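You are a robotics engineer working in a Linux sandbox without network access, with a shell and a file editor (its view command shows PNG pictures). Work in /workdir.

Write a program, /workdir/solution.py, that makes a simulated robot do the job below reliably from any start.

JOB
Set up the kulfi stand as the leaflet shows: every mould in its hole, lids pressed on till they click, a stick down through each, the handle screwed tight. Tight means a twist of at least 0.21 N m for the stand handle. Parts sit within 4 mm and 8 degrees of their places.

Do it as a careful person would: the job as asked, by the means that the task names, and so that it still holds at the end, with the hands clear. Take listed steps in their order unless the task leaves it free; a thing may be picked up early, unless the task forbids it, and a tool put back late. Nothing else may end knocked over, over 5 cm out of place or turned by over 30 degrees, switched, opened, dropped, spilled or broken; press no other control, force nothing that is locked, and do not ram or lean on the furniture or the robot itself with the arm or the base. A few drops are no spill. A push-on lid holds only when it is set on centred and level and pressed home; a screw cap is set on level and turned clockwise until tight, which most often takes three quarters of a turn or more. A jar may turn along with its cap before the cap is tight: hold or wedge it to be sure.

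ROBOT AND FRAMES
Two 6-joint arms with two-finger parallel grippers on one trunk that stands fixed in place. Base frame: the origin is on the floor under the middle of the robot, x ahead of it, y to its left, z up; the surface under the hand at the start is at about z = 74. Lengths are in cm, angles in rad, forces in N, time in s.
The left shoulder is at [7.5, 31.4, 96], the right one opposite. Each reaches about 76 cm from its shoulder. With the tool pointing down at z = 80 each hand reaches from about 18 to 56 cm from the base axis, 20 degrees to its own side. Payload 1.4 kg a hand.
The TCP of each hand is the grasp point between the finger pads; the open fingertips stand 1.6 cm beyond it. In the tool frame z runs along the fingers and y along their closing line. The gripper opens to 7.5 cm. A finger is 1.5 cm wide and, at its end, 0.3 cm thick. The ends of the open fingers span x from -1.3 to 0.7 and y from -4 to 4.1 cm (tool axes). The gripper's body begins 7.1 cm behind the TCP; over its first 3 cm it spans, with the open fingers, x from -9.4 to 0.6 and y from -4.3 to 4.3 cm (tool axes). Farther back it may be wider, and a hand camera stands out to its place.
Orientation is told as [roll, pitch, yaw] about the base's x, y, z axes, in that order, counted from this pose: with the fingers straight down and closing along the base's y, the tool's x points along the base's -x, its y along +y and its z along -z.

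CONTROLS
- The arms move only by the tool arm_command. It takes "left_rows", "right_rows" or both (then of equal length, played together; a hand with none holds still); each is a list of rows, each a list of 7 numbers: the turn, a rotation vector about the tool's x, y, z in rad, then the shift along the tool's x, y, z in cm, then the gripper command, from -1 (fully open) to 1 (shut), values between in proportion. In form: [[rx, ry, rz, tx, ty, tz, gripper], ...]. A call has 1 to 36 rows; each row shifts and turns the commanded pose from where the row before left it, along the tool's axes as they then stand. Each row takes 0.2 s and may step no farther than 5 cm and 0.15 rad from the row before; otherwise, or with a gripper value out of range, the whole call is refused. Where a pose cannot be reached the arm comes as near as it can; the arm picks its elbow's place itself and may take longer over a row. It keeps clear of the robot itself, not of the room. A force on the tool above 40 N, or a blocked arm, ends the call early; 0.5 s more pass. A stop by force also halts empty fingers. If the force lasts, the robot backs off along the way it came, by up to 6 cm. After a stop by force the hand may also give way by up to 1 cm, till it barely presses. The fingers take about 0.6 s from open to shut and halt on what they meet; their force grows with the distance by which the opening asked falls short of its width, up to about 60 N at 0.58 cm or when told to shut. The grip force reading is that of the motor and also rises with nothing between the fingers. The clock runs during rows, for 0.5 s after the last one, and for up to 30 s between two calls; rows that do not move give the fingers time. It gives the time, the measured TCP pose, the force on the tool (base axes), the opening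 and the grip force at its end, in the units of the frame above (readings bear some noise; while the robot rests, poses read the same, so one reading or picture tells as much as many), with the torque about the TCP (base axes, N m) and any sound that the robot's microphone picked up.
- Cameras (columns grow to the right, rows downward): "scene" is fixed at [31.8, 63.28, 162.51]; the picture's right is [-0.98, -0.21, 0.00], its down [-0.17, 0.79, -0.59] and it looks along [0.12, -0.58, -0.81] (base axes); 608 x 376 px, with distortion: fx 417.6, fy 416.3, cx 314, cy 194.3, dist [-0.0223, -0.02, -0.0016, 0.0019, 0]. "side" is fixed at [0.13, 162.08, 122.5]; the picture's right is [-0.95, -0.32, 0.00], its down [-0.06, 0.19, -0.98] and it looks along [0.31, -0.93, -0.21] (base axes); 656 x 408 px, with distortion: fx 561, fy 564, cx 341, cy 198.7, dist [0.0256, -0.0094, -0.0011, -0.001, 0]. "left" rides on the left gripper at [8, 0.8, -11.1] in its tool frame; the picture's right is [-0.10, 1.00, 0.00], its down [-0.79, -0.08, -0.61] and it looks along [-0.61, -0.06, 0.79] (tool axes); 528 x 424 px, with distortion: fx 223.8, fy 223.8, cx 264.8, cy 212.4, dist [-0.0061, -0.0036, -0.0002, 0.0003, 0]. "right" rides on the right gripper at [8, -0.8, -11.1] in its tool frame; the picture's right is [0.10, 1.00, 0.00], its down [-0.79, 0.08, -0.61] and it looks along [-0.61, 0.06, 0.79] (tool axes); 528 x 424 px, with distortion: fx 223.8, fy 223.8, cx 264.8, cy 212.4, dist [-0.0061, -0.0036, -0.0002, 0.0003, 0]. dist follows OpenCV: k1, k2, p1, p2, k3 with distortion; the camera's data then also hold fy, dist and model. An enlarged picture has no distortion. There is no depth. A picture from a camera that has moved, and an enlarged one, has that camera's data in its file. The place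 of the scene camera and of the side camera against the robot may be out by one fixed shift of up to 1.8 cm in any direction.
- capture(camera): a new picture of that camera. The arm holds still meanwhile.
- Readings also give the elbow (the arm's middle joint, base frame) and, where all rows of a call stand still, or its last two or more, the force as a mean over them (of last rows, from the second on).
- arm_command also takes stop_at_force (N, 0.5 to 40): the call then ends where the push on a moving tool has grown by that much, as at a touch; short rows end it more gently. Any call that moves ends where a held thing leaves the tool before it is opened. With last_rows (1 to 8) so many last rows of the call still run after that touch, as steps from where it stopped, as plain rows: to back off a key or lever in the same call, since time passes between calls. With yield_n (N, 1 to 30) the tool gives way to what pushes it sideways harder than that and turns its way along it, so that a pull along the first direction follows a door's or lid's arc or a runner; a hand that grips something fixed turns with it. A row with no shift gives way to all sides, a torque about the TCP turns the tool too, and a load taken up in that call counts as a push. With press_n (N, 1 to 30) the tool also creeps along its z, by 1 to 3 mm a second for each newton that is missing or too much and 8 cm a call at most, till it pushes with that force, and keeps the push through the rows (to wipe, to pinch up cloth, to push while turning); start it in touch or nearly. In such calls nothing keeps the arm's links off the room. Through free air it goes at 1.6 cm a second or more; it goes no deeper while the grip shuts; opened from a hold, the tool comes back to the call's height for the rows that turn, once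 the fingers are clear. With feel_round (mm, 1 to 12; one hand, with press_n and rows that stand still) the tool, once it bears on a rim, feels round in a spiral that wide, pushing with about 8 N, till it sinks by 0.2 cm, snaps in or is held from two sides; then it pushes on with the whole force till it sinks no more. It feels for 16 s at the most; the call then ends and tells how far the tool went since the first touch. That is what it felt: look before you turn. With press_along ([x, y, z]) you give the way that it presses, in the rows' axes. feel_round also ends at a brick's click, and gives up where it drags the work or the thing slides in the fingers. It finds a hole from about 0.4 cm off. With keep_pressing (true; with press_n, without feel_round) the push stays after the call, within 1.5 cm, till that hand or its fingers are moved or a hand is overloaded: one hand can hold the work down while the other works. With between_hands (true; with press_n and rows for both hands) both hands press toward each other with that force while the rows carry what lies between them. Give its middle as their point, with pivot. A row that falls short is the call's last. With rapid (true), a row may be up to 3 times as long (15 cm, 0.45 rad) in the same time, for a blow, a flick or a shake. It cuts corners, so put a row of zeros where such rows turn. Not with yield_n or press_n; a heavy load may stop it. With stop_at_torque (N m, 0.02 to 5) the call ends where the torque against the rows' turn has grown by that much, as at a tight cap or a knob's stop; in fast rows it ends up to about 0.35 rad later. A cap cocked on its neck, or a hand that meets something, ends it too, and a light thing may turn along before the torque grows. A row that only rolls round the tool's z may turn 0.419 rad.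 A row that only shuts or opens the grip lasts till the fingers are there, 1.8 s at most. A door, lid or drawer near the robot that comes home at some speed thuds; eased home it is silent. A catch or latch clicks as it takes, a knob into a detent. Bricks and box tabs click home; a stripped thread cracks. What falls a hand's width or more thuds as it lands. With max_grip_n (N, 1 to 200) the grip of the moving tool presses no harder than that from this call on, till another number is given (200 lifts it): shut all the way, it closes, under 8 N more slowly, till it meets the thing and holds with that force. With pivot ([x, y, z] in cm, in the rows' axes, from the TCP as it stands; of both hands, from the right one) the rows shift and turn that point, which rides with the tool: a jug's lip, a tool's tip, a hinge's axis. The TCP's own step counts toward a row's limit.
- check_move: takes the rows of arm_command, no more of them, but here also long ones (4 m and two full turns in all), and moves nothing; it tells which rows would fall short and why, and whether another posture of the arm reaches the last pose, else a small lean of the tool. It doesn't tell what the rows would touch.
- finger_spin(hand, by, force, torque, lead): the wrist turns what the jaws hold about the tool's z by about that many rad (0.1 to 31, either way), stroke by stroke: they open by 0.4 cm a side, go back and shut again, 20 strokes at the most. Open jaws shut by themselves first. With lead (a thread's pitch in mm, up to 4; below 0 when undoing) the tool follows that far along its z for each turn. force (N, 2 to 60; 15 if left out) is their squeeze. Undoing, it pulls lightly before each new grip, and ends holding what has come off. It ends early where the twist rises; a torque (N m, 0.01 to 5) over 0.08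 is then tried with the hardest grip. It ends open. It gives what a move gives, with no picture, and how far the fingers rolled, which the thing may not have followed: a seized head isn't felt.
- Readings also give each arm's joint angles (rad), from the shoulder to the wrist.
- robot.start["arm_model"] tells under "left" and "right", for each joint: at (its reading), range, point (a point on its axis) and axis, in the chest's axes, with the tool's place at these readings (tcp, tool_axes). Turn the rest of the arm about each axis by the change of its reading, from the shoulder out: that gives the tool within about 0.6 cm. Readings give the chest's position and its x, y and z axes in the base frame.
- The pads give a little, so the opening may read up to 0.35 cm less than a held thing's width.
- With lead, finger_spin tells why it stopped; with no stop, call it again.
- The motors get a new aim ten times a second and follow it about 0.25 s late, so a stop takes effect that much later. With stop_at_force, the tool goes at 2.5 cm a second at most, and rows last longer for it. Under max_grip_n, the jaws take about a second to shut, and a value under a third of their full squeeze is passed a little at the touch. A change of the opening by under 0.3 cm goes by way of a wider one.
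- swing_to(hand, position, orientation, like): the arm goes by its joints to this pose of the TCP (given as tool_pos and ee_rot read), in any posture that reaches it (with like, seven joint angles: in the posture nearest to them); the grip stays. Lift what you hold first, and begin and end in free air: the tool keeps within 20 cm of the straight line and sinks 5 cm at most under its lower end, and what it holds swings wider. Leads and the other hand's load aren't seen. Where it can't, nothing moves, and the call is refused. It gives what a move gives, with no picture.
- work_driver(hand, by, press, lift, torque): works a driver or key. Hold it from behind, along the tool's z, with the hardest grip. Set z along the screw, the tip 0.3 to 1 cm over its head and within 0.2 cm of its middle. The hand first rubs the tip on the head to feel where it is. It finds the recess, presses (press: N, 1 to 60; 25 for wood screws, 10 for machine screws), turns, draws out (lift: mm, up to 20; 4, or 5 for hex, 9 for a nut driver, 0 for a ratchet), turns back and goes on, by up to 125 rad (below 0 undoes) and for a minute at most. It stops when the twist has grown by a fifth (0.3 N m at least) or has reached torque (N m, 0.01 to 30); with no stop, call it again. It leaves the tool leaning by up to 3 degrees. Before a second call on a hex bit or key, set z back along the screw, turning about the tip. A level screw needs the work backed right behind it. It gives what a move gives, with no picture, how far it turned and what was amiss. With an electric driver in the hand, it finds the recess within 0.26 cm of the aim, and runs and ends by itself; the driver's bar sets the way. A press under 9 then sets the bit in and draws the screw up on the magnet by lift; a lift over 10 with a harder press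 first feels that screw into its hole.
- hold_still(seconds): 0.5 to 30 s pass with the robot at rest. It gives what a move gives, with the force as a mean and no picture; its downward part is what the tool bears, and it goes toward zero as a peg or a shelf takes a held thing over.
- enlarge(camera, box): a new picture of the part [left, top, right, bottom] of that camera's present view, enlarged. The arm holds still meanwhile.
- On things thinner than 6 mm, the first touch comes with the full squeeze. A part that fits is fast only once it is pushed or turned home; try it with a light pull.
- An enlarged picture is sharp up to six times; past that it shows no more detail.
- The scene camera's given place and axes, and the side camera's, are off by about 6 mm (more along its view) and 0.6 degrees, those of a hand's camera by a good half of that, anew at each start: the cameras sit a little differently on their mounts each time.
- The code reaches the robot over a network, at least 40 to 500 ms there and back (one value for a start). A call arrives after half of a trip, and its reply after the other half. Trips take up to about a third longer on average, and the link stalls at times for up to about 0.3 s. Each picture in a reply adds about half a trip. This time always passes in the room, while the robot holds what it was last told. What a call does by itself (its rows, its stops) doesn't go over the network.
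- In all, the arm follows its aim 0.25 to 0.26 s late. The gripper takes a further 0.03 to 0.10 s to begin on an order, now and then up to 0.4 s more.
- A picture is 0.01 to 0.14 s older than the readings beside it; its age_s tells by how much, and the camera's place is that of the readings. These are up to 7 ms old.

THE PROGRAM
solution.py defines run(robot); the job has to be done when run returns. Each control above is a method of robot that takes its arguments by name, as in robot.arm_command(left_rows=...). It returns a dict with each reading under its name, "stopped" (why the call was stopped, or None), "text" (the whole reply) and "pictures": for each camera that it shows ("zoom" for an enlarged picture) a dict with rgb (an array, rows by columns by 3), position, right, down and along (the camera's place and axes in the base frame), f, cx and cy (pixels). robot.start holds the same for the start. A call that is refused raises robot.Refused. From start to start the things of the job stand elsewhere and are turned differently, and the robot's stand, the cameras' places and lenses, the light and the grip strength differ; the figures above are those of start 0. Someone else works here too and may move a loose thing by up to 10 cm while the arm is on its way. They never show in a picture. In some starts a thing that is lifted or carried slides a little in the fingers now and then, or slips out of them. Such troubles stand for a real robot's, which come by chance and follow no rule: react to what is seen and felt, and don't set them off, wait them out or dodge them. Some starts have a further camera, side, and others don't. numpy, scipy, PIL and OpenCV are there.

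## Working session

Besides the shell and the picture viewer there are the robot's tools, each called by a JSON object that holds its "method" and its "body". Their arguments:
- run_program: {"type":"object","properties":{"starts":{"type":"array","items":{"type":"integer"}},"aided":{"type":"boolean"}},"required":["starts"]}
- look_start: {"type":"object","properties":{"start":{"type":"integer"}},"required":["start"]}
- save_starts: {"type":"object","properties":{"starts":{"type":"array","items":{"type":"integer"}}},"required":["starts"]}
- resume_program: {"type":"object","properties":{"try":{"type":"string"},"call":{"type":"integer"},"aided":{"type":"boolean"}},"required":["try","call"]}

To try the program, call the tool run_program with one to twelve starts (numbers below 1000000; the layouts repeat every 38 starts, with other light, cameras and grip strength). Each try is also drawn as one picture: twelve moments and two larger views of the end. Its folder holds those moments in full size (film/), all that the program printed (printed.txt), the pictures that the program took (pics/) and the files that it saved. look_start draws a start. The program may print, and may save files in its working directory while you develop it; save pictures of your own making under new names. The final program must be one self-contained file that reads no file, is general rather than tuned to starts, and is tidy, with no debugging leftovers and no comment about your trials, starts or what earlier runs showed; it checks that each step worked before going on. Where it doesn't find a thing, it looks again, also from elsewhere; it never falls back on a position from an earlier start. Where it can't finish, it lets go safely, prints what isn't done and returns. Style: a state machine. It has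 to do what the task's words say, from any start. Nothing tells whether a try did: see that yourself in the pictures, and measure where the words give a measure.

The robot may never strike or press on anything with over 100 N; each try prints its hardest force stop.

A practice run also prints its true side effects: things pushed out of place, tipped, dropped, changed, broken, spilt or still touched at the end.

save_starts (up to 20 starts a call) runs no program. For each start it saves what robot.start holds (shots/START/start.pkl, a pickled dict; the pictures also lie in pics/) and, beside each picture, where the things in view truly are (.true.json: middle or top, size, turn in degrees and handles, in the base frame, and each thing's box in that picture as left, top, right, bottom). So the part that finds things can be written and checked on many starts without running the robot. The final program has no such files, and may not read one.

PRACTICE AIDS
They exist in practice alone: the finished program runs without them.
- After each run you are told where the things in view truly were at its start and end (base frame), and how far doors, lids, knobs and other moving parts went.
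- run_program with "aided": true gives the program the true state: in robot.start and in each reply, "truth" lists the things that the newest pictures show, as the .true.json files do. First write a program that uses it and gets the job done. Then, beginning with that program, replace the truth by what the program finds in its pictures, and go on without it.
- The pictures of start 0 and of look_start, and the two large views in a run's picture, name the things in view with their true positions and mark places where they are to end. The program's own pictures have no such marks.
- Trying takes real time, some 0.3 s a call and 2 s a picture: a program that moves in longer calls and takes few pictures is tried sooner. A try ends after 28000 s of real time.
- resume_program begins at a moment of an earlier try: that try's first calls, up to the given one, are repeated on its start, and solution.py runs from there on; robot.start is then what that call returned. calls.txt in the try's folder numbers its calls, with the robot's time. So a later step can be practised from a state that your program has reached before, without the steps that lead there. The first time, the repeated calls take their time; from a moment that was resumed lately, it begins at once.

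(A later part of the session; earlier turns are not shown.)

```bash
cd /workdir && wc -l src/*.py && cat src/a_basics.py src/b_shapes.py
```

```text
  110 src/a_basics.py
  210 src/b_shapes.py
  129 src/c_view.py
  210 src/d_hand.py
  210 src/e_world.py
  139 src/f_eyes.py
  132 src/g_moves.py
  404 src/h_job.py
 1544 total
"""Sets up the kulfi stand: plate, moulds, lids, sticks, handle.

The outlines of the parts are fitted to the hand cameras' pictures. The same fit
finds how far each arm truly is from its readings. A state machine goes through
the leaflet's steps and checks each before the next. Lengths in cm, angles in rad.
"""
from collections import namedtuple

import cv2
import numpy as np
from scipy.spatial import ConvexHull
from scipy.spatial.transform import Rotation

UP = np.array([0.0, 0.0, 1.0])
TOOL_DOWN = np.diag([-1.0, 1.0, -1.0])
TABLE = 74.0


class Trouble(Exception):
    """A step did not work out."""


class StandMoved(Trouble):
    """The stand does not show where it was."""


class Slip(Trouble):
    """A load has left the fingers."""


# ---------------------------------------------------------------- geometry

def unit(v):
    return v / np.maximum(np.linalg.norm(v, axis=-1, keepdims=True), 1e-9)


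def length(v):
    return float(np.linalg.norm(v))


def flat(v):
    return np.asarray(v, float) * [1, 1, 0]


def at_height(point, z):
    return np.array([point[0], point[1], z])


def heading(angle):
    return np.stack([np.cos(angle), np.sin(angle), 0 * angle], -1)


def bearing(v):
    return float(np.arctan2(v[1], v[0]))


def turn_by(vector):
    return cv2.Rodrigues(np.asarray(vector, float))[0]


def turn_of(matrix):
    return Rotation.from_matrix(matrix).as_rotvec()


def turn_onto(a, b):
    """The shortest turn that takes direction a to direction b."""
    axis = np.cross(a, b)
    return turn_by(unit(axis) * np.arctan2(length(axis), np.dot(a, b)))


def grid(*axes):
    return np.stack(np.meshgrid(*axes, indexing="ij"), -1).reshape(-1, len(axes))


class Pose:
    def __init__(self, p=(0, 0, 0), R=None):
        self.p = np.array(p, float)
        self.R = np.eye(3) if R is None else np.array(R, float)

    def __matmul__(self, other):
        return Pose(self.p + self.R @ other.p, self.R @ other.R)

    def inverse(self):
        return Pose(-self.R.T @ self.p, self.R.T)

    def carry(self, points):
        return np.asarray(points, float) @ self.R.T + self.p

    def local(self, points):
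        return (np.asarray(points, float) - self.p) @ self.R

    def moved(self, shift, turn=(0, 0, 0)):
        return Pose(self.p + shift, turn_by(turn) @ self.R)

    def turned(self, turn, pivot):
        R = turn_by(turn)
        return Pose(pivot + R @ (self.p - pivot), R @ self.R)

    def gap_to(self, other):
        return np.r_[other.p - self.p, turn_of(other.R @ self.R.T)]

    @property
    def axis(self):
        return self.R[:, 2]

    @property
    def tilt(self):
        return float(np.arccos(np.clip(self.R[2, 2], -1, 1)))


# ---------------------------------------------------------------- the parts' shapes

# How an edge looks, in the channels grey, green and warm: inside minus outside.
BRIGHT, DARK, GREEN, WARM, ANY = np.array(
    [[1, 0, 0], [-1, 0, 0], [0, 1, 0], [0, 0, 1], [0, 0, 0]], np.float32)

TRAY_HEIGHT = 1.2
RIM_RADIUS, COLLAR_TOP, STUD_TOP, DISH_FLOOR = 8.6, 5.3, 8.2, 0.3
PLATE_TOP, HUB_RADIUS, HUB_TOP, HOLE_CIRCLE, HOLE_RADIUS = 0.16, 1.2, 1.6, 6.0, 1.98
MOULD_FOOT, MOULD_RADIUS, MOULD_FLOOR, MOULD_TOP = 1.35, 2.2, 0.2, 8.8
LID_RADIUS, LID_SEAT, LID_DECK, TUBE_RADIUS, LID_TOP = 2.5, 1.0, 1.2, 0.7, 2.0
STICK_RADIUS, STICK_TOP = 0.275, 13.0
THREAD_START, KNOB_RADIUS, KNOB_FOOT, HANDLE_TOP = 0.57, 1.5, 7.8, 9.6
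TRAY_SIZES = {"wide tray": 15.5, "narrow tray": 13.06}
RACK, RACK_AT = (1.52, 12.1, 2.95), (9.55, 0, TRAY_HEIGHT)
HOLES = HOLE_CIRCLE * heading(np.arange(6) * np.pi / 3)
OPEN = 7.5


def spread(span, step, least=3):
    count = int(np.clip(span / step, least, 160))
    return (np.arange(count) + 0.5) / count


class Edge:
    """trace(eye, step) gives points on the edge, its direction and its outward side."""

    def __init__(self, look, weight):
        self.look, self.weight = look, weight


class Ring(Edge):
    def __init__(self, z, radius, look, weight=1.0, half=None, centre=(0, 0, 0)):
        super().__init__(look, weight)
        self.centre, self.radius, self.half = at_height(centre, z), radius, half

    def trace(self, eye, step):
        out = heading(2 * np.pi * spread(2 * np.pi * self.radius, step, 12))
        points = self.centre + self.radius * out
        facing = np.sum(out * (eye - points), 1)
        keep = {None: facing == facing, "far": facing < 0, "near": facing > 0}[self.half]
        return points[keep], np.cross(UP, out[keep]), out[keep]


class Flanks(Edge):
    def __init__(self, z0, z1, r0, r1, look, weight=1.0):
        super().__init__(look, weight)
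        self.z0, self.z1, self.r0, self.slope = z0, z1, r0, (r1 - r0) / (z1 - z0)

    def trace(self, eye, step):
        cosine = (self.r0 + self.slope * (eye[2] - self.z0)) / max(length(eye[:2]), 1e-6)
        if abs(cosine) > 0.95:
            return (np.zeros((0, 3)),) * 3
        span = self.z1 - self.z0
        rise = span * spread(span * length(eye[:2]) / length(eye), step, 2)
        out = heading(bearing(eye) + np.repeat([-1, 1], len(rise)) * np.arccos(cosine))
        rise = np.tile(rise, 2)[:, None]
        return out * (self.r0 + self.slope * rise) + UP * (self.z0 + rise), unit(out * self.slope + UP), out


class Line(Edge):
    def __init__(self, a, b, out, look, weight=1.0, half=None):
        super().__init__(look, weight)
        self.a, self.b, self.out, self.half = np.array(a, float), np.array(b, float), np.array(out, float), half

    def trace(self, eye, step):
        if self.half and (self.out @ (eye - self.a) > 0) != (self.half == "near"):
            return (np.zeros((0, 3)),) * 3
        points = self.a + spread(length(self.b - self.a), step)[:, None] * (self.b - self.a)
        return points, np.tile(unit(self.b - self.a), (len(points), 1)), np.tile(self.out, (len(points), 1))


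def box_edges(hx, hy, height, look, weight, near_weight, centre=(0, 0, 0)):
    edges = []
    for out, reach, width in (((1, 0, 0), hx, hy), ((-1, 0, 0), hx, hy), ((0, 1, 0), hy, hx), ((0, -1, 0), hy, hx)):
        middle, along = np.multiply(out, reach) + centre, np.cross(UP, out) * (width - 0.4)
        edges.append(Line(middle - along + UP * height, middle + along + UP * height, out, look, weight, "far"))
        edges.append(Line(middle - along, middle + along, out, look, near_weight, "near"))
    return edges


def drum(z0, z1, r0, r1=None):
    rim = heading(np.arange(16) * np.pi / 8)
    return np.r_[rim * r0 + UP * z0, rim * (r1 or r0) + UP * z1]


def block(xs, ys, zs):
    return grid(xs, ys, zs).astype(float)


class Shape:
    """Edges to look for, and convex solids that hide what lies behind them."""

    def __init__(self, edges=(), solids=()):
        self.edges, self.solids = list(edges), list(solids)
        self.faces = [np.unique(ConvexHull(s).equations.round(5), axis=0) for s in self.solids]
        corners = np.concatenate(self.solids) if self.solids else np.zeros((1, 3))
        self.middle, self.top = (corners.min(0) + corners.max(0)) / 2, corners[:, 2].max()
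        self.reach = float(np.linalg.norm(corners - self.middle, axis=1).max())


def finger_shape(side):
    """One finger, from the middle of its tip's inner edge, in tool axes."""
    tip = [(0.55, 0, 0), (-0.5, 0, 0), (0.6, 0.25, 0), (-0.5, 0.25, 0)]
    knee = [(0.9, 0, -3.0), (-3.2, 0.1, -3.0), (0.9, 0.68, -3.0), (-3.2, 0.68, -3.0)]
    root = [(1.15, 0.3, -8.2), (-9.4, 0.3, -8.2), (1.15, 2.7, -8.2), (-9.4, 2.7, -8.2)]
    return Shape(solids=[np.array(a + b) * [1, side, 1] for a, b in ((tip, knee), (knee, root))])


def open_jaws_shape():
    outer = [(0.79, 0.154, -0.113), (0.883, 0.63, -3.076), (1.041, 1.888, -6.387)]
    inner = [(0.492, 0.008, 0.0), (-0.492, 0.006, 0.0), (-1.747, 0.002, -1.44), (-4.028, 0.15, -4.031)]
    edges = []
    for side in (-1, 1):
        for corners, out in ((outer, side), (inner, -side)):
            corners = (np.array(corners) + [0, OPEN / 2, 0]) * [1, side, 1]
            edges += [Line(a, b, (0, out, 0), DARK) for a, b in zip(corners, corners[1:])]
        edges.append(Line((0.58, side * (OPEN / 2 + 0.02), 0), (0.58, side * (OPEN / 2 + 0.1), 0), UP, DARK, 4.0))
    return Shape(edges)


def mould_radius(z):
    return MOULD_FOOT + (MOULD_RADIUS - MOULD_FOOT) * z / MOULD_TOP


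def tray_edges(kind):
    return box_edges(TRAY_SIZES[kind], TRAY_SIZES[kind], 1.0, DARK, 0.6, 0.2)


SHAPES = {
    "stand": Shape(
        [Ring(0.9, 8.5, ANY, 0.15, "far"), Ring(0.9, 8.5, ANY, 0.15, "near"),
         Flanks(0.7, 4.6, 0.7, 0.7, ANY), Ring(COLLAR_TOP, 1.5, ANY, 0.5),
         Flanks(COLLAR_TOP + 0.2, STUD_TOP - 0.2, 0.4, 0.4, ANY), Ring(STUD_TOP, 0.36, ANY, 0.5, "far")],
        [drum(0, 4.8, 0.7), drum(4.8, COLLAR_TOP, 1.5), drum(COLLAR_TOP, STUD_TOP, 0.4)]),
    "plate": Shape(
        [Ring(PLATE_TOP, RIM_RADIUS, ANY, 1.0, "far"), Ring(PLATE_TOP / 2, RIM_RADIUS, ANY, 0.5, "near"),
         Ring(HUB_TOP, 0.44, DARK), Flanks(0.3, HUB_TOP - 0.1, HUB_RADIUS, HUB_RADIUS, ANY, 0.5)]
        + [Ring(PLATE_TOP, HOLE_RADIUS, ANY, 1.0, "near", hole) for hole in HOLES]
        + [Ring(PLATE_TOP / 2, HOLE_RADIUS, ANY, 0.5, "far", hole) for hole in HOLES],
        [drum(0, PLATE_TOP, RIM_RADIUS), drum(PLATE_TOP, HUB_TOP, HUB_RADIUS)]),
    "mould": Shape(
        [Ring(MOULD_TOP, MOULD_RADIUS - 0.02, ANY),
         Flanks(0.3, 8.5, mould_radius(0.3), mould_radius(8.5), ANY), Ring(0.05, MOULD_FOOT, ANY, 0.3, "near")],
        [drum(0, MOULD_TOP, MOULD_FOOT, MOULD_RADIUS)]),
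    "lid": Shape(
        [Ring(LID_DECK - 0.03, LID_RADIUS, GREEN, 1.0, "far"), Ring(0, LID_RADIUS, GREEN, 1.0, "near"),
         Flanks(0.1, LID_DECK - 0.1, LID_RADIUS, LID_RADIUS, GREEN), Ring(LID_TOP, 0.45, DARK, 0.5)],
        [drum(0, LID_DECK, LID_RADIUS), drum(LID_DECK, LID_TOP, TUBE_RADIUS)]),
    "stick": Shape(
        [Flanks(0.15, STICK_TOP - 0.15, STICK_RADIUS, STICK_RADIUS, WARM),
         Ring(STICK_TOP, STICK_RADIUS - 0.03, WARM, 1.0, "far"), Ring(0, STICK_RADIUS - 0.03, WARM, 1.0, "near")],
        [drum(0, STICK_TOP, STICK_RADIUS)]),
    "handle": Shape(
        [Flanks(0.1, 1.6, 1.0, 1.0, ANY), Ring(0, 1.0, ANY, 0.5, "near"), Flanks(2.6, KNOB_FOOT, 0.48, 0.48, ANY),
         Flanks(KNOB_FOOT + 0.3, HANDLE_TOP - 0.3, 1.45, 1.45, DARK, 0.7),
         Ring(HANDLE_TOP, 1.4, DARK, 0.7, "far"), Ring(KNOB_FOOT, 1.4, DARK, 0.5, "near")],
        [drum(0, 1.9, 1.0), drum(1.9, KNOB_FOOT, 0.48), drum(KNOB_FOOT, HANDLE_TOP, KNOB_RADIUS)]),
    "wide tray": Shape(tray_edges("wide tray")),
    "narrow tray": Shape(
        tray_edges("narrow tray")[2:] + box_edges(*RACK, WARM, 0.5, 0.2, RACK_AT),
        [block((-RACK[0], RACK[0]), np.linspace(-RACK[1], RACK[1], 9), (0, RACK[2])) + RACK_AT]),
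    "finger-": finger_shape(-1),
    "finger+": finger_shape(1),
    "palm": Shape(solids=[block((-9.4, 1.2), (-4.6, 4.6), (-22, -7.9))]),
    "open jaws": open_jaws_shape(),
}


Traits = namedtuple("Traits", "count radius spins")
TRAITS = {
    "wide tray": Traits(1, 0.0, np.radians([-12, -6, 0, 6, 12])),
    "narrow tray": Traits(1, 0.0, np.radians([-12, -6, 0, 6, 12])),
    "stand": Traits(1, RIM_RADIUS, [0.0]),
    "plate": Traits(1, RIM_RADIUS, np.radians(np.arange(0, 60, 10))),
    "mould": Traits(6, MOULD_RADIUS, [0.0]),
    "lid": Traits(6, LID_RADIUS, [0.0]),
    "stick": Traits(6, STICK_RADIUS, [0.0]),
    "handle": Traits(1, KNOB_RADIUS, [0.0]),
}


class Body:
    """A thing whose pose is known; the origin is the middle of its foot."""

    def __init__(self, kind, pose):
        self.kind, self.shape, self.pose = kind, SHAPES[kind], pose
        self.holder = None
        self.in_hand = None
        self.mouth = None
        self.slot = None
        self.support = 0.0
        self.shown = 0

    @property
    def p(self):
        return self.pose.p

    def point(self, z):
        return self.pose.carry(UP * z)

    def box(self, margin=0.0):
        """Points that enclose it."""
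        reach = TRAITS[self.kind].radius + margin
        return self.pose.carry(drum(-margin, self.shape.top + margin, reach))

    def nudge(self, change):
        self.pose = self.pose.moved(change[:3], change[3:])
```

```bash
cd /workdir && cat src/c_view.py src/d_hand.py
```

```text
# ---------------------------------------------------------------- pictures

Marks = namedtuple("Marks", "points uv normal look weight owner")


class View:
    """A picture with its camera."""

    def __init__(self, picture, eye):
        self.eye = eye
        self.rgb = np.ascontiguousarray(picture["rgb"])
        self.size = np.array(self.rgb.shape[1::-1])
        axes = np.array([picture["right"], picture["down"], picture["along"]]).T
        self.pose = Pose(picture["position"], Rotation.from_matrix(axes).as_matrix())
        self.f = np.array([picture["f"], picture.get("fy", picture["f"])])
        self.c = np.array([picture["cx"], picture["cy"]])
        self.dist = np.array(picture.get("dist", np.zeros(5)), float)
        r, g, b = cv2.GaussianBlur(self.rgb.astype(np.float32), (0, 0), 0.6).transpose(2, 0, 1)
        self.channels = np.dstack([0.3 * r + 0.59 * g + 0.11 * b, 1.5 * g - 0.75 * (r + b), r - b])
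        self.slopes = {}

    def pixels(self, points):
        X = self.pose.local(points)
        z = np.maximum(X[..., 2], 0.5)
        x, y = X[..., 0] / z, X[..., 1] / z
        k1, k2, p1, p2, k3 = self.dist
        r2 = np.minimum(x * x + y * y, 3.0)
        g = 1 + r2 * (k1 + r2 * (k2 + r2 * k3))
        return np.stack([x * g + 2 * p1 * x * y + p2 * (r2 + 2 * x * x),
                         y * g + 2 * p2 * x * y + p1 * (r2 + 2 * y * y)], -1) * self.f + self.c

    def inside(self, uv):
        return np.all((uv > 3) & (uv < self.size - 4), -1)

    def per_cm(self, points):
        return self.f[0] / np.maximum(self.pose.local(points)[..., 2], 5.0)

    @staticmethod
    def sample(image, uv):
        spots = uv.reshape(-1, 2).astype(np.float32)
        padded = np.r_[spots, np.zeros((256 - len(spots) % 256, 2), np.float32)].reshape(-1, 256, 2)
        values = cv2.remap(image, padded, None, cv2.INTER_LINEAR, borderMode=cv2.BORDER_REPLICATE)
        return values.reshape(-1, 3)[:len(spots)].reshape(*uv.shape[:-1], 3)

    def hidden(self, points, owner, blockers):
        """Which points lie behind a solid of one of the blockers."""
        hidden = np.zeros(len(points), bool)
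        sight = unit(points - self.pose.p)
        for body in blockers:
            middle = body.pose.carry(body.shape.middle) - self.pose.p
            near = np.flatnonzero(middle @ middle - (sight @ middle) ** 2 < (body.shape.reach + 0.3) ** 2)
            if not len(near):
                continue
            start = body.pose.local(points[near])
            way = body.pose.local(self.pose.p) - start
            own = np.array([owner[i] is body for i in near])
            margin = np.where(own, -0.04, 0.08)[:, None]
            skip = np.where(own, 0.0, 0.3 / np.linalg.norm(way, axis=1))
            for faces in body.shape.faces:
                closing = way @ faces[:, :3].T + 1e-9
                t = (margin - start @ faces[:, :3].T - faces[:, 3]) / closing
                enter = np.maximum(np.where(closing < 0, t, -np.inf).max(1), skip)
                hidden[near] |= enter < np.minimum(np.where(closing > 0, t, np.inf).min(1), 1.0)
        return hidden

    def marks(self, bodies, blockers, spacing=4.0, crop=True):
        """Points on the bodies' edges that this picture should show."""
        rows = []
        for body in bodies:
            eye = body.pose.local(self.pose.p)
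            step = spacing / self.per_cm(body.pose.carry(body.shape.middle))
            for edge in body.shape.edges:
                points, along, out = edge.trace(eye, step)
                count = len(points)
                rows.append((body.pose.carry(points), along @ body.pose.R.T, out @ body.pose.R.T,
                             np.tile(edge.look, (count, 1)), np.full(count, edge.weight), np.full(count, body)))
        points, along, out, look, weight, owner = (np.concatenate(column) for column in zip(*rows))
        uv = self.pixels(points)
        keep = np.flatnonzero((self.inside(uv) | (not crop)) & (self.pose.local(points)[:, 2] > 3))
        keep = keep[~self.hidden(points[keep], owner[keep], blockers)]
        points, uv = points[keep], uv[keep]
        normal = unit(self.pixels(points + 0.01 * along[keep]) - uv)[:, ::-1] * [-1, 1]
        normal *= np.where(np.sum(normal * (self.pixels(points + 0.01 * out[keep]) - uv), 1) < 0, -1, 1)[:, None]
        return Marks(points, uv, normal, look[keep], weight[keep], owner[keep])

    @staticmethod
    def contrast(slope, look):
        """The part of a slope in three channels that counts for an edge of this look."""
        either = np.sqrt(slope ** 2 @ np.float32([1.0, 0.3, 0.3]))
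        return np.where(look.any(-1), np.sum(slope * look, -1), either)

    def offsets(self, marks, reach):
        """How far the nearest fitting edge lies from each mark, in pixels, and how clear it is."""
        span = np.ceil(reach.max()) + 1.5
        steps = np.arange(-span, span + 0.1, 0.5)
        spots = marks.uv[:, None] + steps[:, None] * marks.normal[:, None]
        along = 1.3 * marks.normal[:, None, ::-1] * [-1, 1]
        profile = sum(self.sample(self.channels, spots + k * along) for k in (-1, 0, 1)) / 3
        slope = self.contrast((profile[:, :-4] - profile[:, 4:]) / 2, marks.look[:, None])
        before, here, after, steps = slope[:, :-2], slope[:, 1:-1], slope[:, 2:], steps[3:-3]
        peak = (here >= before) & (here > after) & (here > 1) & (np.abs(steps) <= reach[:, None])
        merit = np.where(peak, np.sqrt(np.abs(here)) * np.exp(-(steps / reach[:, None]) ** 2), 0)
        best = np.arange(len(merit)), merit.argmax(1)
        a, b, c = before[best], here[best], after[best]
        offset = steps[best[1]] + 0.25 * (a - c) / np.minimum(a - 2 * b + c, -1e-3)
        found = merit[best] > 0
        return np.where(found, offset, 0), np.where(found, np.clip((b - 1) / 4, 0, 1), 0)

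    def agreement(self, marks, uv, blur):
        """From -1 to 1: how well the picture at uv has the marks' edges."""
        if blur not in self.slopes:
            smooth = cv2.GaussianBlur(self.channels, (0, 0), blur)
            self.slopes[blur] = [cv2.Sobel(smooth, cv2.CV_32F, *d) * (-blur / 8) for d in ((1, 0), (0, 1))]
        du, dv = (self.sample(slope, uv) for slope in self.slopes[blur])
        nu, nv = marks.normal[:, :1].astype(np.float32), marks.normal[:, 1:].astype(np.float32)
        across = self.contrast(du * nu + dv * nv, marks.look)
        along = self.contrast(dv * nu - du * nv, marks.look) ** 2
        keyed = marks.look.any(-1)
        return (across * np.abs(across) - np.where(keyed, 0, along)) / (across ** 2 + along + np.where(keyed, 20, 4))

    def rate(self, bodies, shifts, blockers, blur):
        """How well the picture would bear these bodies out after each of the shifts."""
        marks = self.marks(bodies, bodies, spacing=3 * blur, crop=False)
        if len(marks.uv) < 4:
            return np.zeros(len(shifts))
        rates = np.stack([self.pixels(marks.points + e) - self.pixels(marks.points - e) for e in np.eye(3) / 2])
        uv = marks.uv + np.tensordot(shifts, rates, 1)
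        weight = marks.weight * self.inside(uv) * ~self.hidden(marks.points, marks.owner, blockers)
        return np.sum(weight * self.agreement(marks, uv, blur), 1) / np.maximum(weight.sum(1), 0.6 * marks.weight.sum())
# ---------------------------------------------------------------- arms

class Hand:
    """One arm. Its frame lies between the fingertips, with the tool's axes.

    errors: joint zeros (6), sag (3), foot shift (3) and lean (2), camera shift (3) and
    turn (3), and a remainder (6) that holds only near the present pose.
    """
    JOINTS = [0, 1, 3, 4, 5, 6]
    STIFFNESS = np.array([80.0, 78.0, 85.0, 13.0, 10.0, 10.0])
    DOUBT = np.r_[0.008, 0.012, 0.008, 0.05, 0.025, 0.04, [0.012] * 3, 1.2, 0.7, 0.5, [0.012] * 2,
                  [0.35] * 3, [0.006] * 3, [0.06] * 3, [0.0025] * 3]

    def __init__(self, robot, side):
        self.robot, self.side, self.partner = robot, side, None
        start = robot.start
        model = start["arm_model"][side]
        chest = Pose(start["chest position"], np.array(start["chest axes"]).T)
        self.q0 = np.array(model["at"])[self.JOINTS]
        self.limits = np.array(model["range"])[self.JOINTS]
        self.hinges = chest.carry(np.array(model["point"])[self.JOINTS])
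        self.axes = unit(np.array(model["axis"])[self.JOINTS] @ chest.R.T)
        self.tool0 = chest @ Pose(model["tcp"], Rotation.from_matrix(np.array(model["tool_axes"]).T).as_matrix())
        self.foot = self.hinges[0]
        self.errors, self.slot = np.zeros(len(self.DOUBT)), None
        self.q, self.load, self.opening, self.travelled = self.q0, None, OPEN, 0.0
        self.note(start)
        self.command, self.lead, self.held_width, self.sounds = self.reading, np.zeros(6), 0.0, []
        self.lens = View(start["pictures"][side], self)
        self.mount = self.reading.inverse() @ self.lens.pose
        self.tips = self.mount.inverse() @ Pose(UP * 1.6)

    # -- kinematics

    def forward(self, q):
        """The tool's pose as the motors would read it, and its change with each joint."""
        link, axes, hinges = Pose(), [], []
        for axis, hinge, angle in zip(self.axes, self.hinges, q - self.q0):
            axes.append(link.R @ axis)
            hinges.append(link.carry(hinge))
            link = link @ Pose().turned(axis * angle, hinge)
        tool = link @ self.tool0
        return tool, np.r_[np.cross(axes, tool.p - np.array(hinges)).T, np.array(axes).T]

    def camera(self, q=None):
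        """The camera's true pose, and its change with each of the errors."""
        q, e = self.q if q is None else q, self.errors
        levers = self.forward(q)[1][2, 1:4] / 30
        tool, joints = self.forward(q + e[:6] + np.r_[0, e[6:9] * levers, 0, 0])
        tool = tool.turned(np.r_[e[12:14], 0], self.foot).moved(e[9:12])
        camera = (tool @ Pose(e[14:17], turn_by(e[17:20])) @ self.mount).moved(e[20:23], e[23:26])

        def turns(axes, pivot):
            return np.r_[np.cross(axes.T, camera.p - pivot).T, axes]

        joints = turns(joints[3:], tool.p) + np.r_[joints[:3], np.zeros((3, 6))]
        return camera, np.c_[joints, joints[:, 1:4] * levers, np.eye(6)[:, :3], turns(np.eye(3)[:, :2], self.foot),
                             np.r_[tool.R, np.zeros((3, 3))], turns(tool.R, tool.p), np.eye(6)]

    def frame(self, q=None):
        return self.camera(q)[0] @ self.tips

    def solve(self, goal, pose_at, q=None):
        """Joint angles at which pose_at gives the goal, and what is left over."""
        q = (self.q if q is None else q).copy()
        scale = np.r_[1, 1, 1, 20, 20, 20]
        for _ in range(40):
            gap = pose_at(q).gap_to(goal) * scale
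            if length(gap) < 0.004:
                break
            J = self.forward(q)[1] * scale[:, None]
            step = np.linalg.solve(J.T @ J + 0.1 * np.eye(6), J.T @ gap)
            q += step * min(1.0, 0.3 / np.abs(step).max())
        return q, length(gap)

    def joints_for(self, frame):
        """Joint angles that put the fingertips at this frame; None if the arm has no room for it."""
        seed = np.array([(bearing(frame.p - self.foot)) * self.axes[0, 2], 0.6, 1.2, 1.0, np.pi / 2, 0.0])
        q, left_over = self.solve(frame, self.frame, seed)
        low, high = self.limits[:, 0] + 0.04, self.limits[:, 1] - 0.04
        low[1:3] = -0.45, 0.6
        return q if left_over < 0.05 and np.all((q > low) & (q < high)) else None

    def reaches(self, *frames):
        return all(self.joints_for(frame) is not None for frame in frames)

    def within_reach(self, frame):
        """The frame, leaning out by as much more as the arm needs to get there."""
        side = np.cross(unit(flat(frame.p - self.foot)), UP)
        leaning = (frame.moved(0.0, side * angle) for angle in np.radians([0, 2, 5, 9, 14, 20, -5, -10]))
        return next(filter(self.reaches, leaning), frame)

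    def stance(self, point, pitch, turn=0.0):
        """Fingertips at a point, leaning out by pitch, turned from the arm's own heading by turn."""
        azimuth = bearing(np.asarray(point) - self.foot) + turn
        return Pose(point, turn_by(UP * azimuth) @ turn_by([0, -pitch, 0]) @ TOOL_DOWN)

    def bodies(self):
        frame = self.frame()
        return [Body("palm", frame)] + [
            Body(name, frame @ Pose([0, side * self.width / 2, 0])) for name, side in (("finger-", -1), ("finger+", 1))]

    # -- readings

    def note(self, reply):
        turn = Rotation.from_euler("xyz", reply[self.side + "_ee_rot"]).as_matrix()
        self.q = np.array(reply[self.side + "_joint angles"])[self.JOINTS]
        self.read(Pose(reply[self.side + "_tool_pos"], turn @ TOOL_DOWN))
        self.width = reply[self.side + "_gripper_width"]
        self.force = np.array(reply[self.side + "_contact_force"])
        self.torque = np.array(reply[self.side + "_ft_torque"])
        self.reply = reply

    def read(self, tool):
        self.reading = tool
        self.q = self.solve(tool, lambda q: self.forward(q)[0])[0]
        if self.load:
            self.load.pose = self.frame() @ self.load.in_hand

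    def picture(self, points=None, most=6.0):
        """A picture; with points, enlarged to the part that shows them."""
        if points is None:
            picture = self.robot.capture(camera=self.side)["pictures"][self.side]
        else:
            self.lens.pose = self.camera()[0]
            uv, size = self.lens.pixels(np.asarray(points)), self.lens.size
            half = size / 2 * np.clip((np.ptp(uv, axis=0) / size).max(), 1 / most, 1.0)
            middle = np.clip((uv.min(0) + uv.max(0)) / 2, half, size - half)
            box = [int(v) for v in np.r_[np.ceil(middle - half), np.floor(middle + half)]]
            picture = self.robot.enlarge(camera=self.side, box=box)["pictures"]["zoom"]
        view = View(picture, self)
        self.read(view.pose @ self.mount.inverse())
        return view

    # -- motion

    def rows_to(self, tools, step, turn, pause):
        """Rows along straight lines through these poses, each with the pose that it ends at."""
        here = self.command
        for tool, stride in zip(tools, np.broadcast_to(step, len(tools))):
            gap = here.gap_to(tool)
            count = int(max(np.ceil(length(gap[:3]) / stride), np.ceil(length(gap[3:]) / turn), 1))
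            self.travelled += length(gap[:3]) + 20 * length(gap[3:])
            for _ in range(count):
                row = np.r_[gap[3:] @ here.R, gap[:3] @ here.R] / count
                here = here.moved(gap[:3] / count, gap[3:] / count)
                yield row, here
            yield from [(np.zeros(6), here)] * pause

    def play(self, tools, step=3.0, turn=0.12, pause=0, rest=0, **options):
        """Commands the tool through these poses, as the motors read them."""
        grip = float(np.clip(1 - 2 * self.opening / OPEN, -1, 1))
        plan = list(self.rows_to(tools, step, turn, pause))
        plan += [(np.zeros(6), plan[-1][1] if plan else self.command)] * rest
        for first in range(0, len(plan), 36):
            rows, poses = zip(*plan[first:first + 36])
            reply = self.robot.arm_command(**{self.side + "_rows": [[*map(float, row), grip] for row in rows]}, **options)
            cut_short = reply["stopped"] or "out of reach" in reply["text"]
            self.take_in(reply, None if cut_short or "press_n" in options else poses[-1])
            if cut_short:
                break
        return reply

    def take_in(self, reply, command=None):
        self.note(reply)
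        self.partner.note(reply)
        self.command = command or self.reading
        self.sounds += [line for line in reply["text"].splitlines() if line.startswith("heard")]
        if self.load and self.width < 0.9 * self.held_width - 0.2:
            log('   SLIP', self.load.kind, self.load.p, self.width, self.held_width)
            raise Slip(f"the {self.load.kind} slipped out of the {self.side} hand")

    def joints(self, frame):
        q = self.joints_for(frame)
        if q is None:
            raise Trouble(f"the {self.side} hand cannot reach {frame.p.round(1)}")
        return q

    def tool_at(self, q):
        return self.forward(q + self.lead)[0]

    def go(self, *frames, **options):
        return self.play([self.tool_at(self.joints(frame)) for frame in frames], **options)

    def settle(self, frame, within, point=(0, 0, 0), via=(), step=1.0):
        """Leads the soft joints until a point of the hand is where the frame has it; gives what is left."""
        q = self.joints(frame)
        way = [self.joints(corner) for corner in via]
        for _ in range(7):
            self.play([self.tool_at(corner) for corner in (*way, q)], step=step)
            way, miss = [], frame.carry(point) - self.frame().carry(point)
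            log('     settle', miss, self.lead * 1000)
            if length(miss[:2]) < within and abs(miss[2]) < max(within, 0.15) or length(miss) > 1.0:
                break
            self.lead = np.clip(self.lead + 0.65 * (q - self.q), -0.04, 0.04)
        return length(miss)

    def roll(self, angle, pace, **options):
        """Turns the wrist alone; clockwise from above while the fingers point down."""
        halves = [self.command @ Pose(R=turn_by(UP * angle * share)) for share in (0.5, 1.0)]
        return self.play(halves, turn=pace, **options)

    def press(self, q, newtons):
        """Aims past the joint angles q by just what the soft joints need to push straight down."""
        levers = self.forward(q)[1][2] / 100
        self.play([self.forward(q - newtons * levers / self.STIFFNESS)[0]], step=0.6, turn=0.04, rest=1)

    def grip(self, opening, force=None):
        self.opening = opening
        self.play([], rest=2, **({"max_grip_n": force} if force else {}))
```

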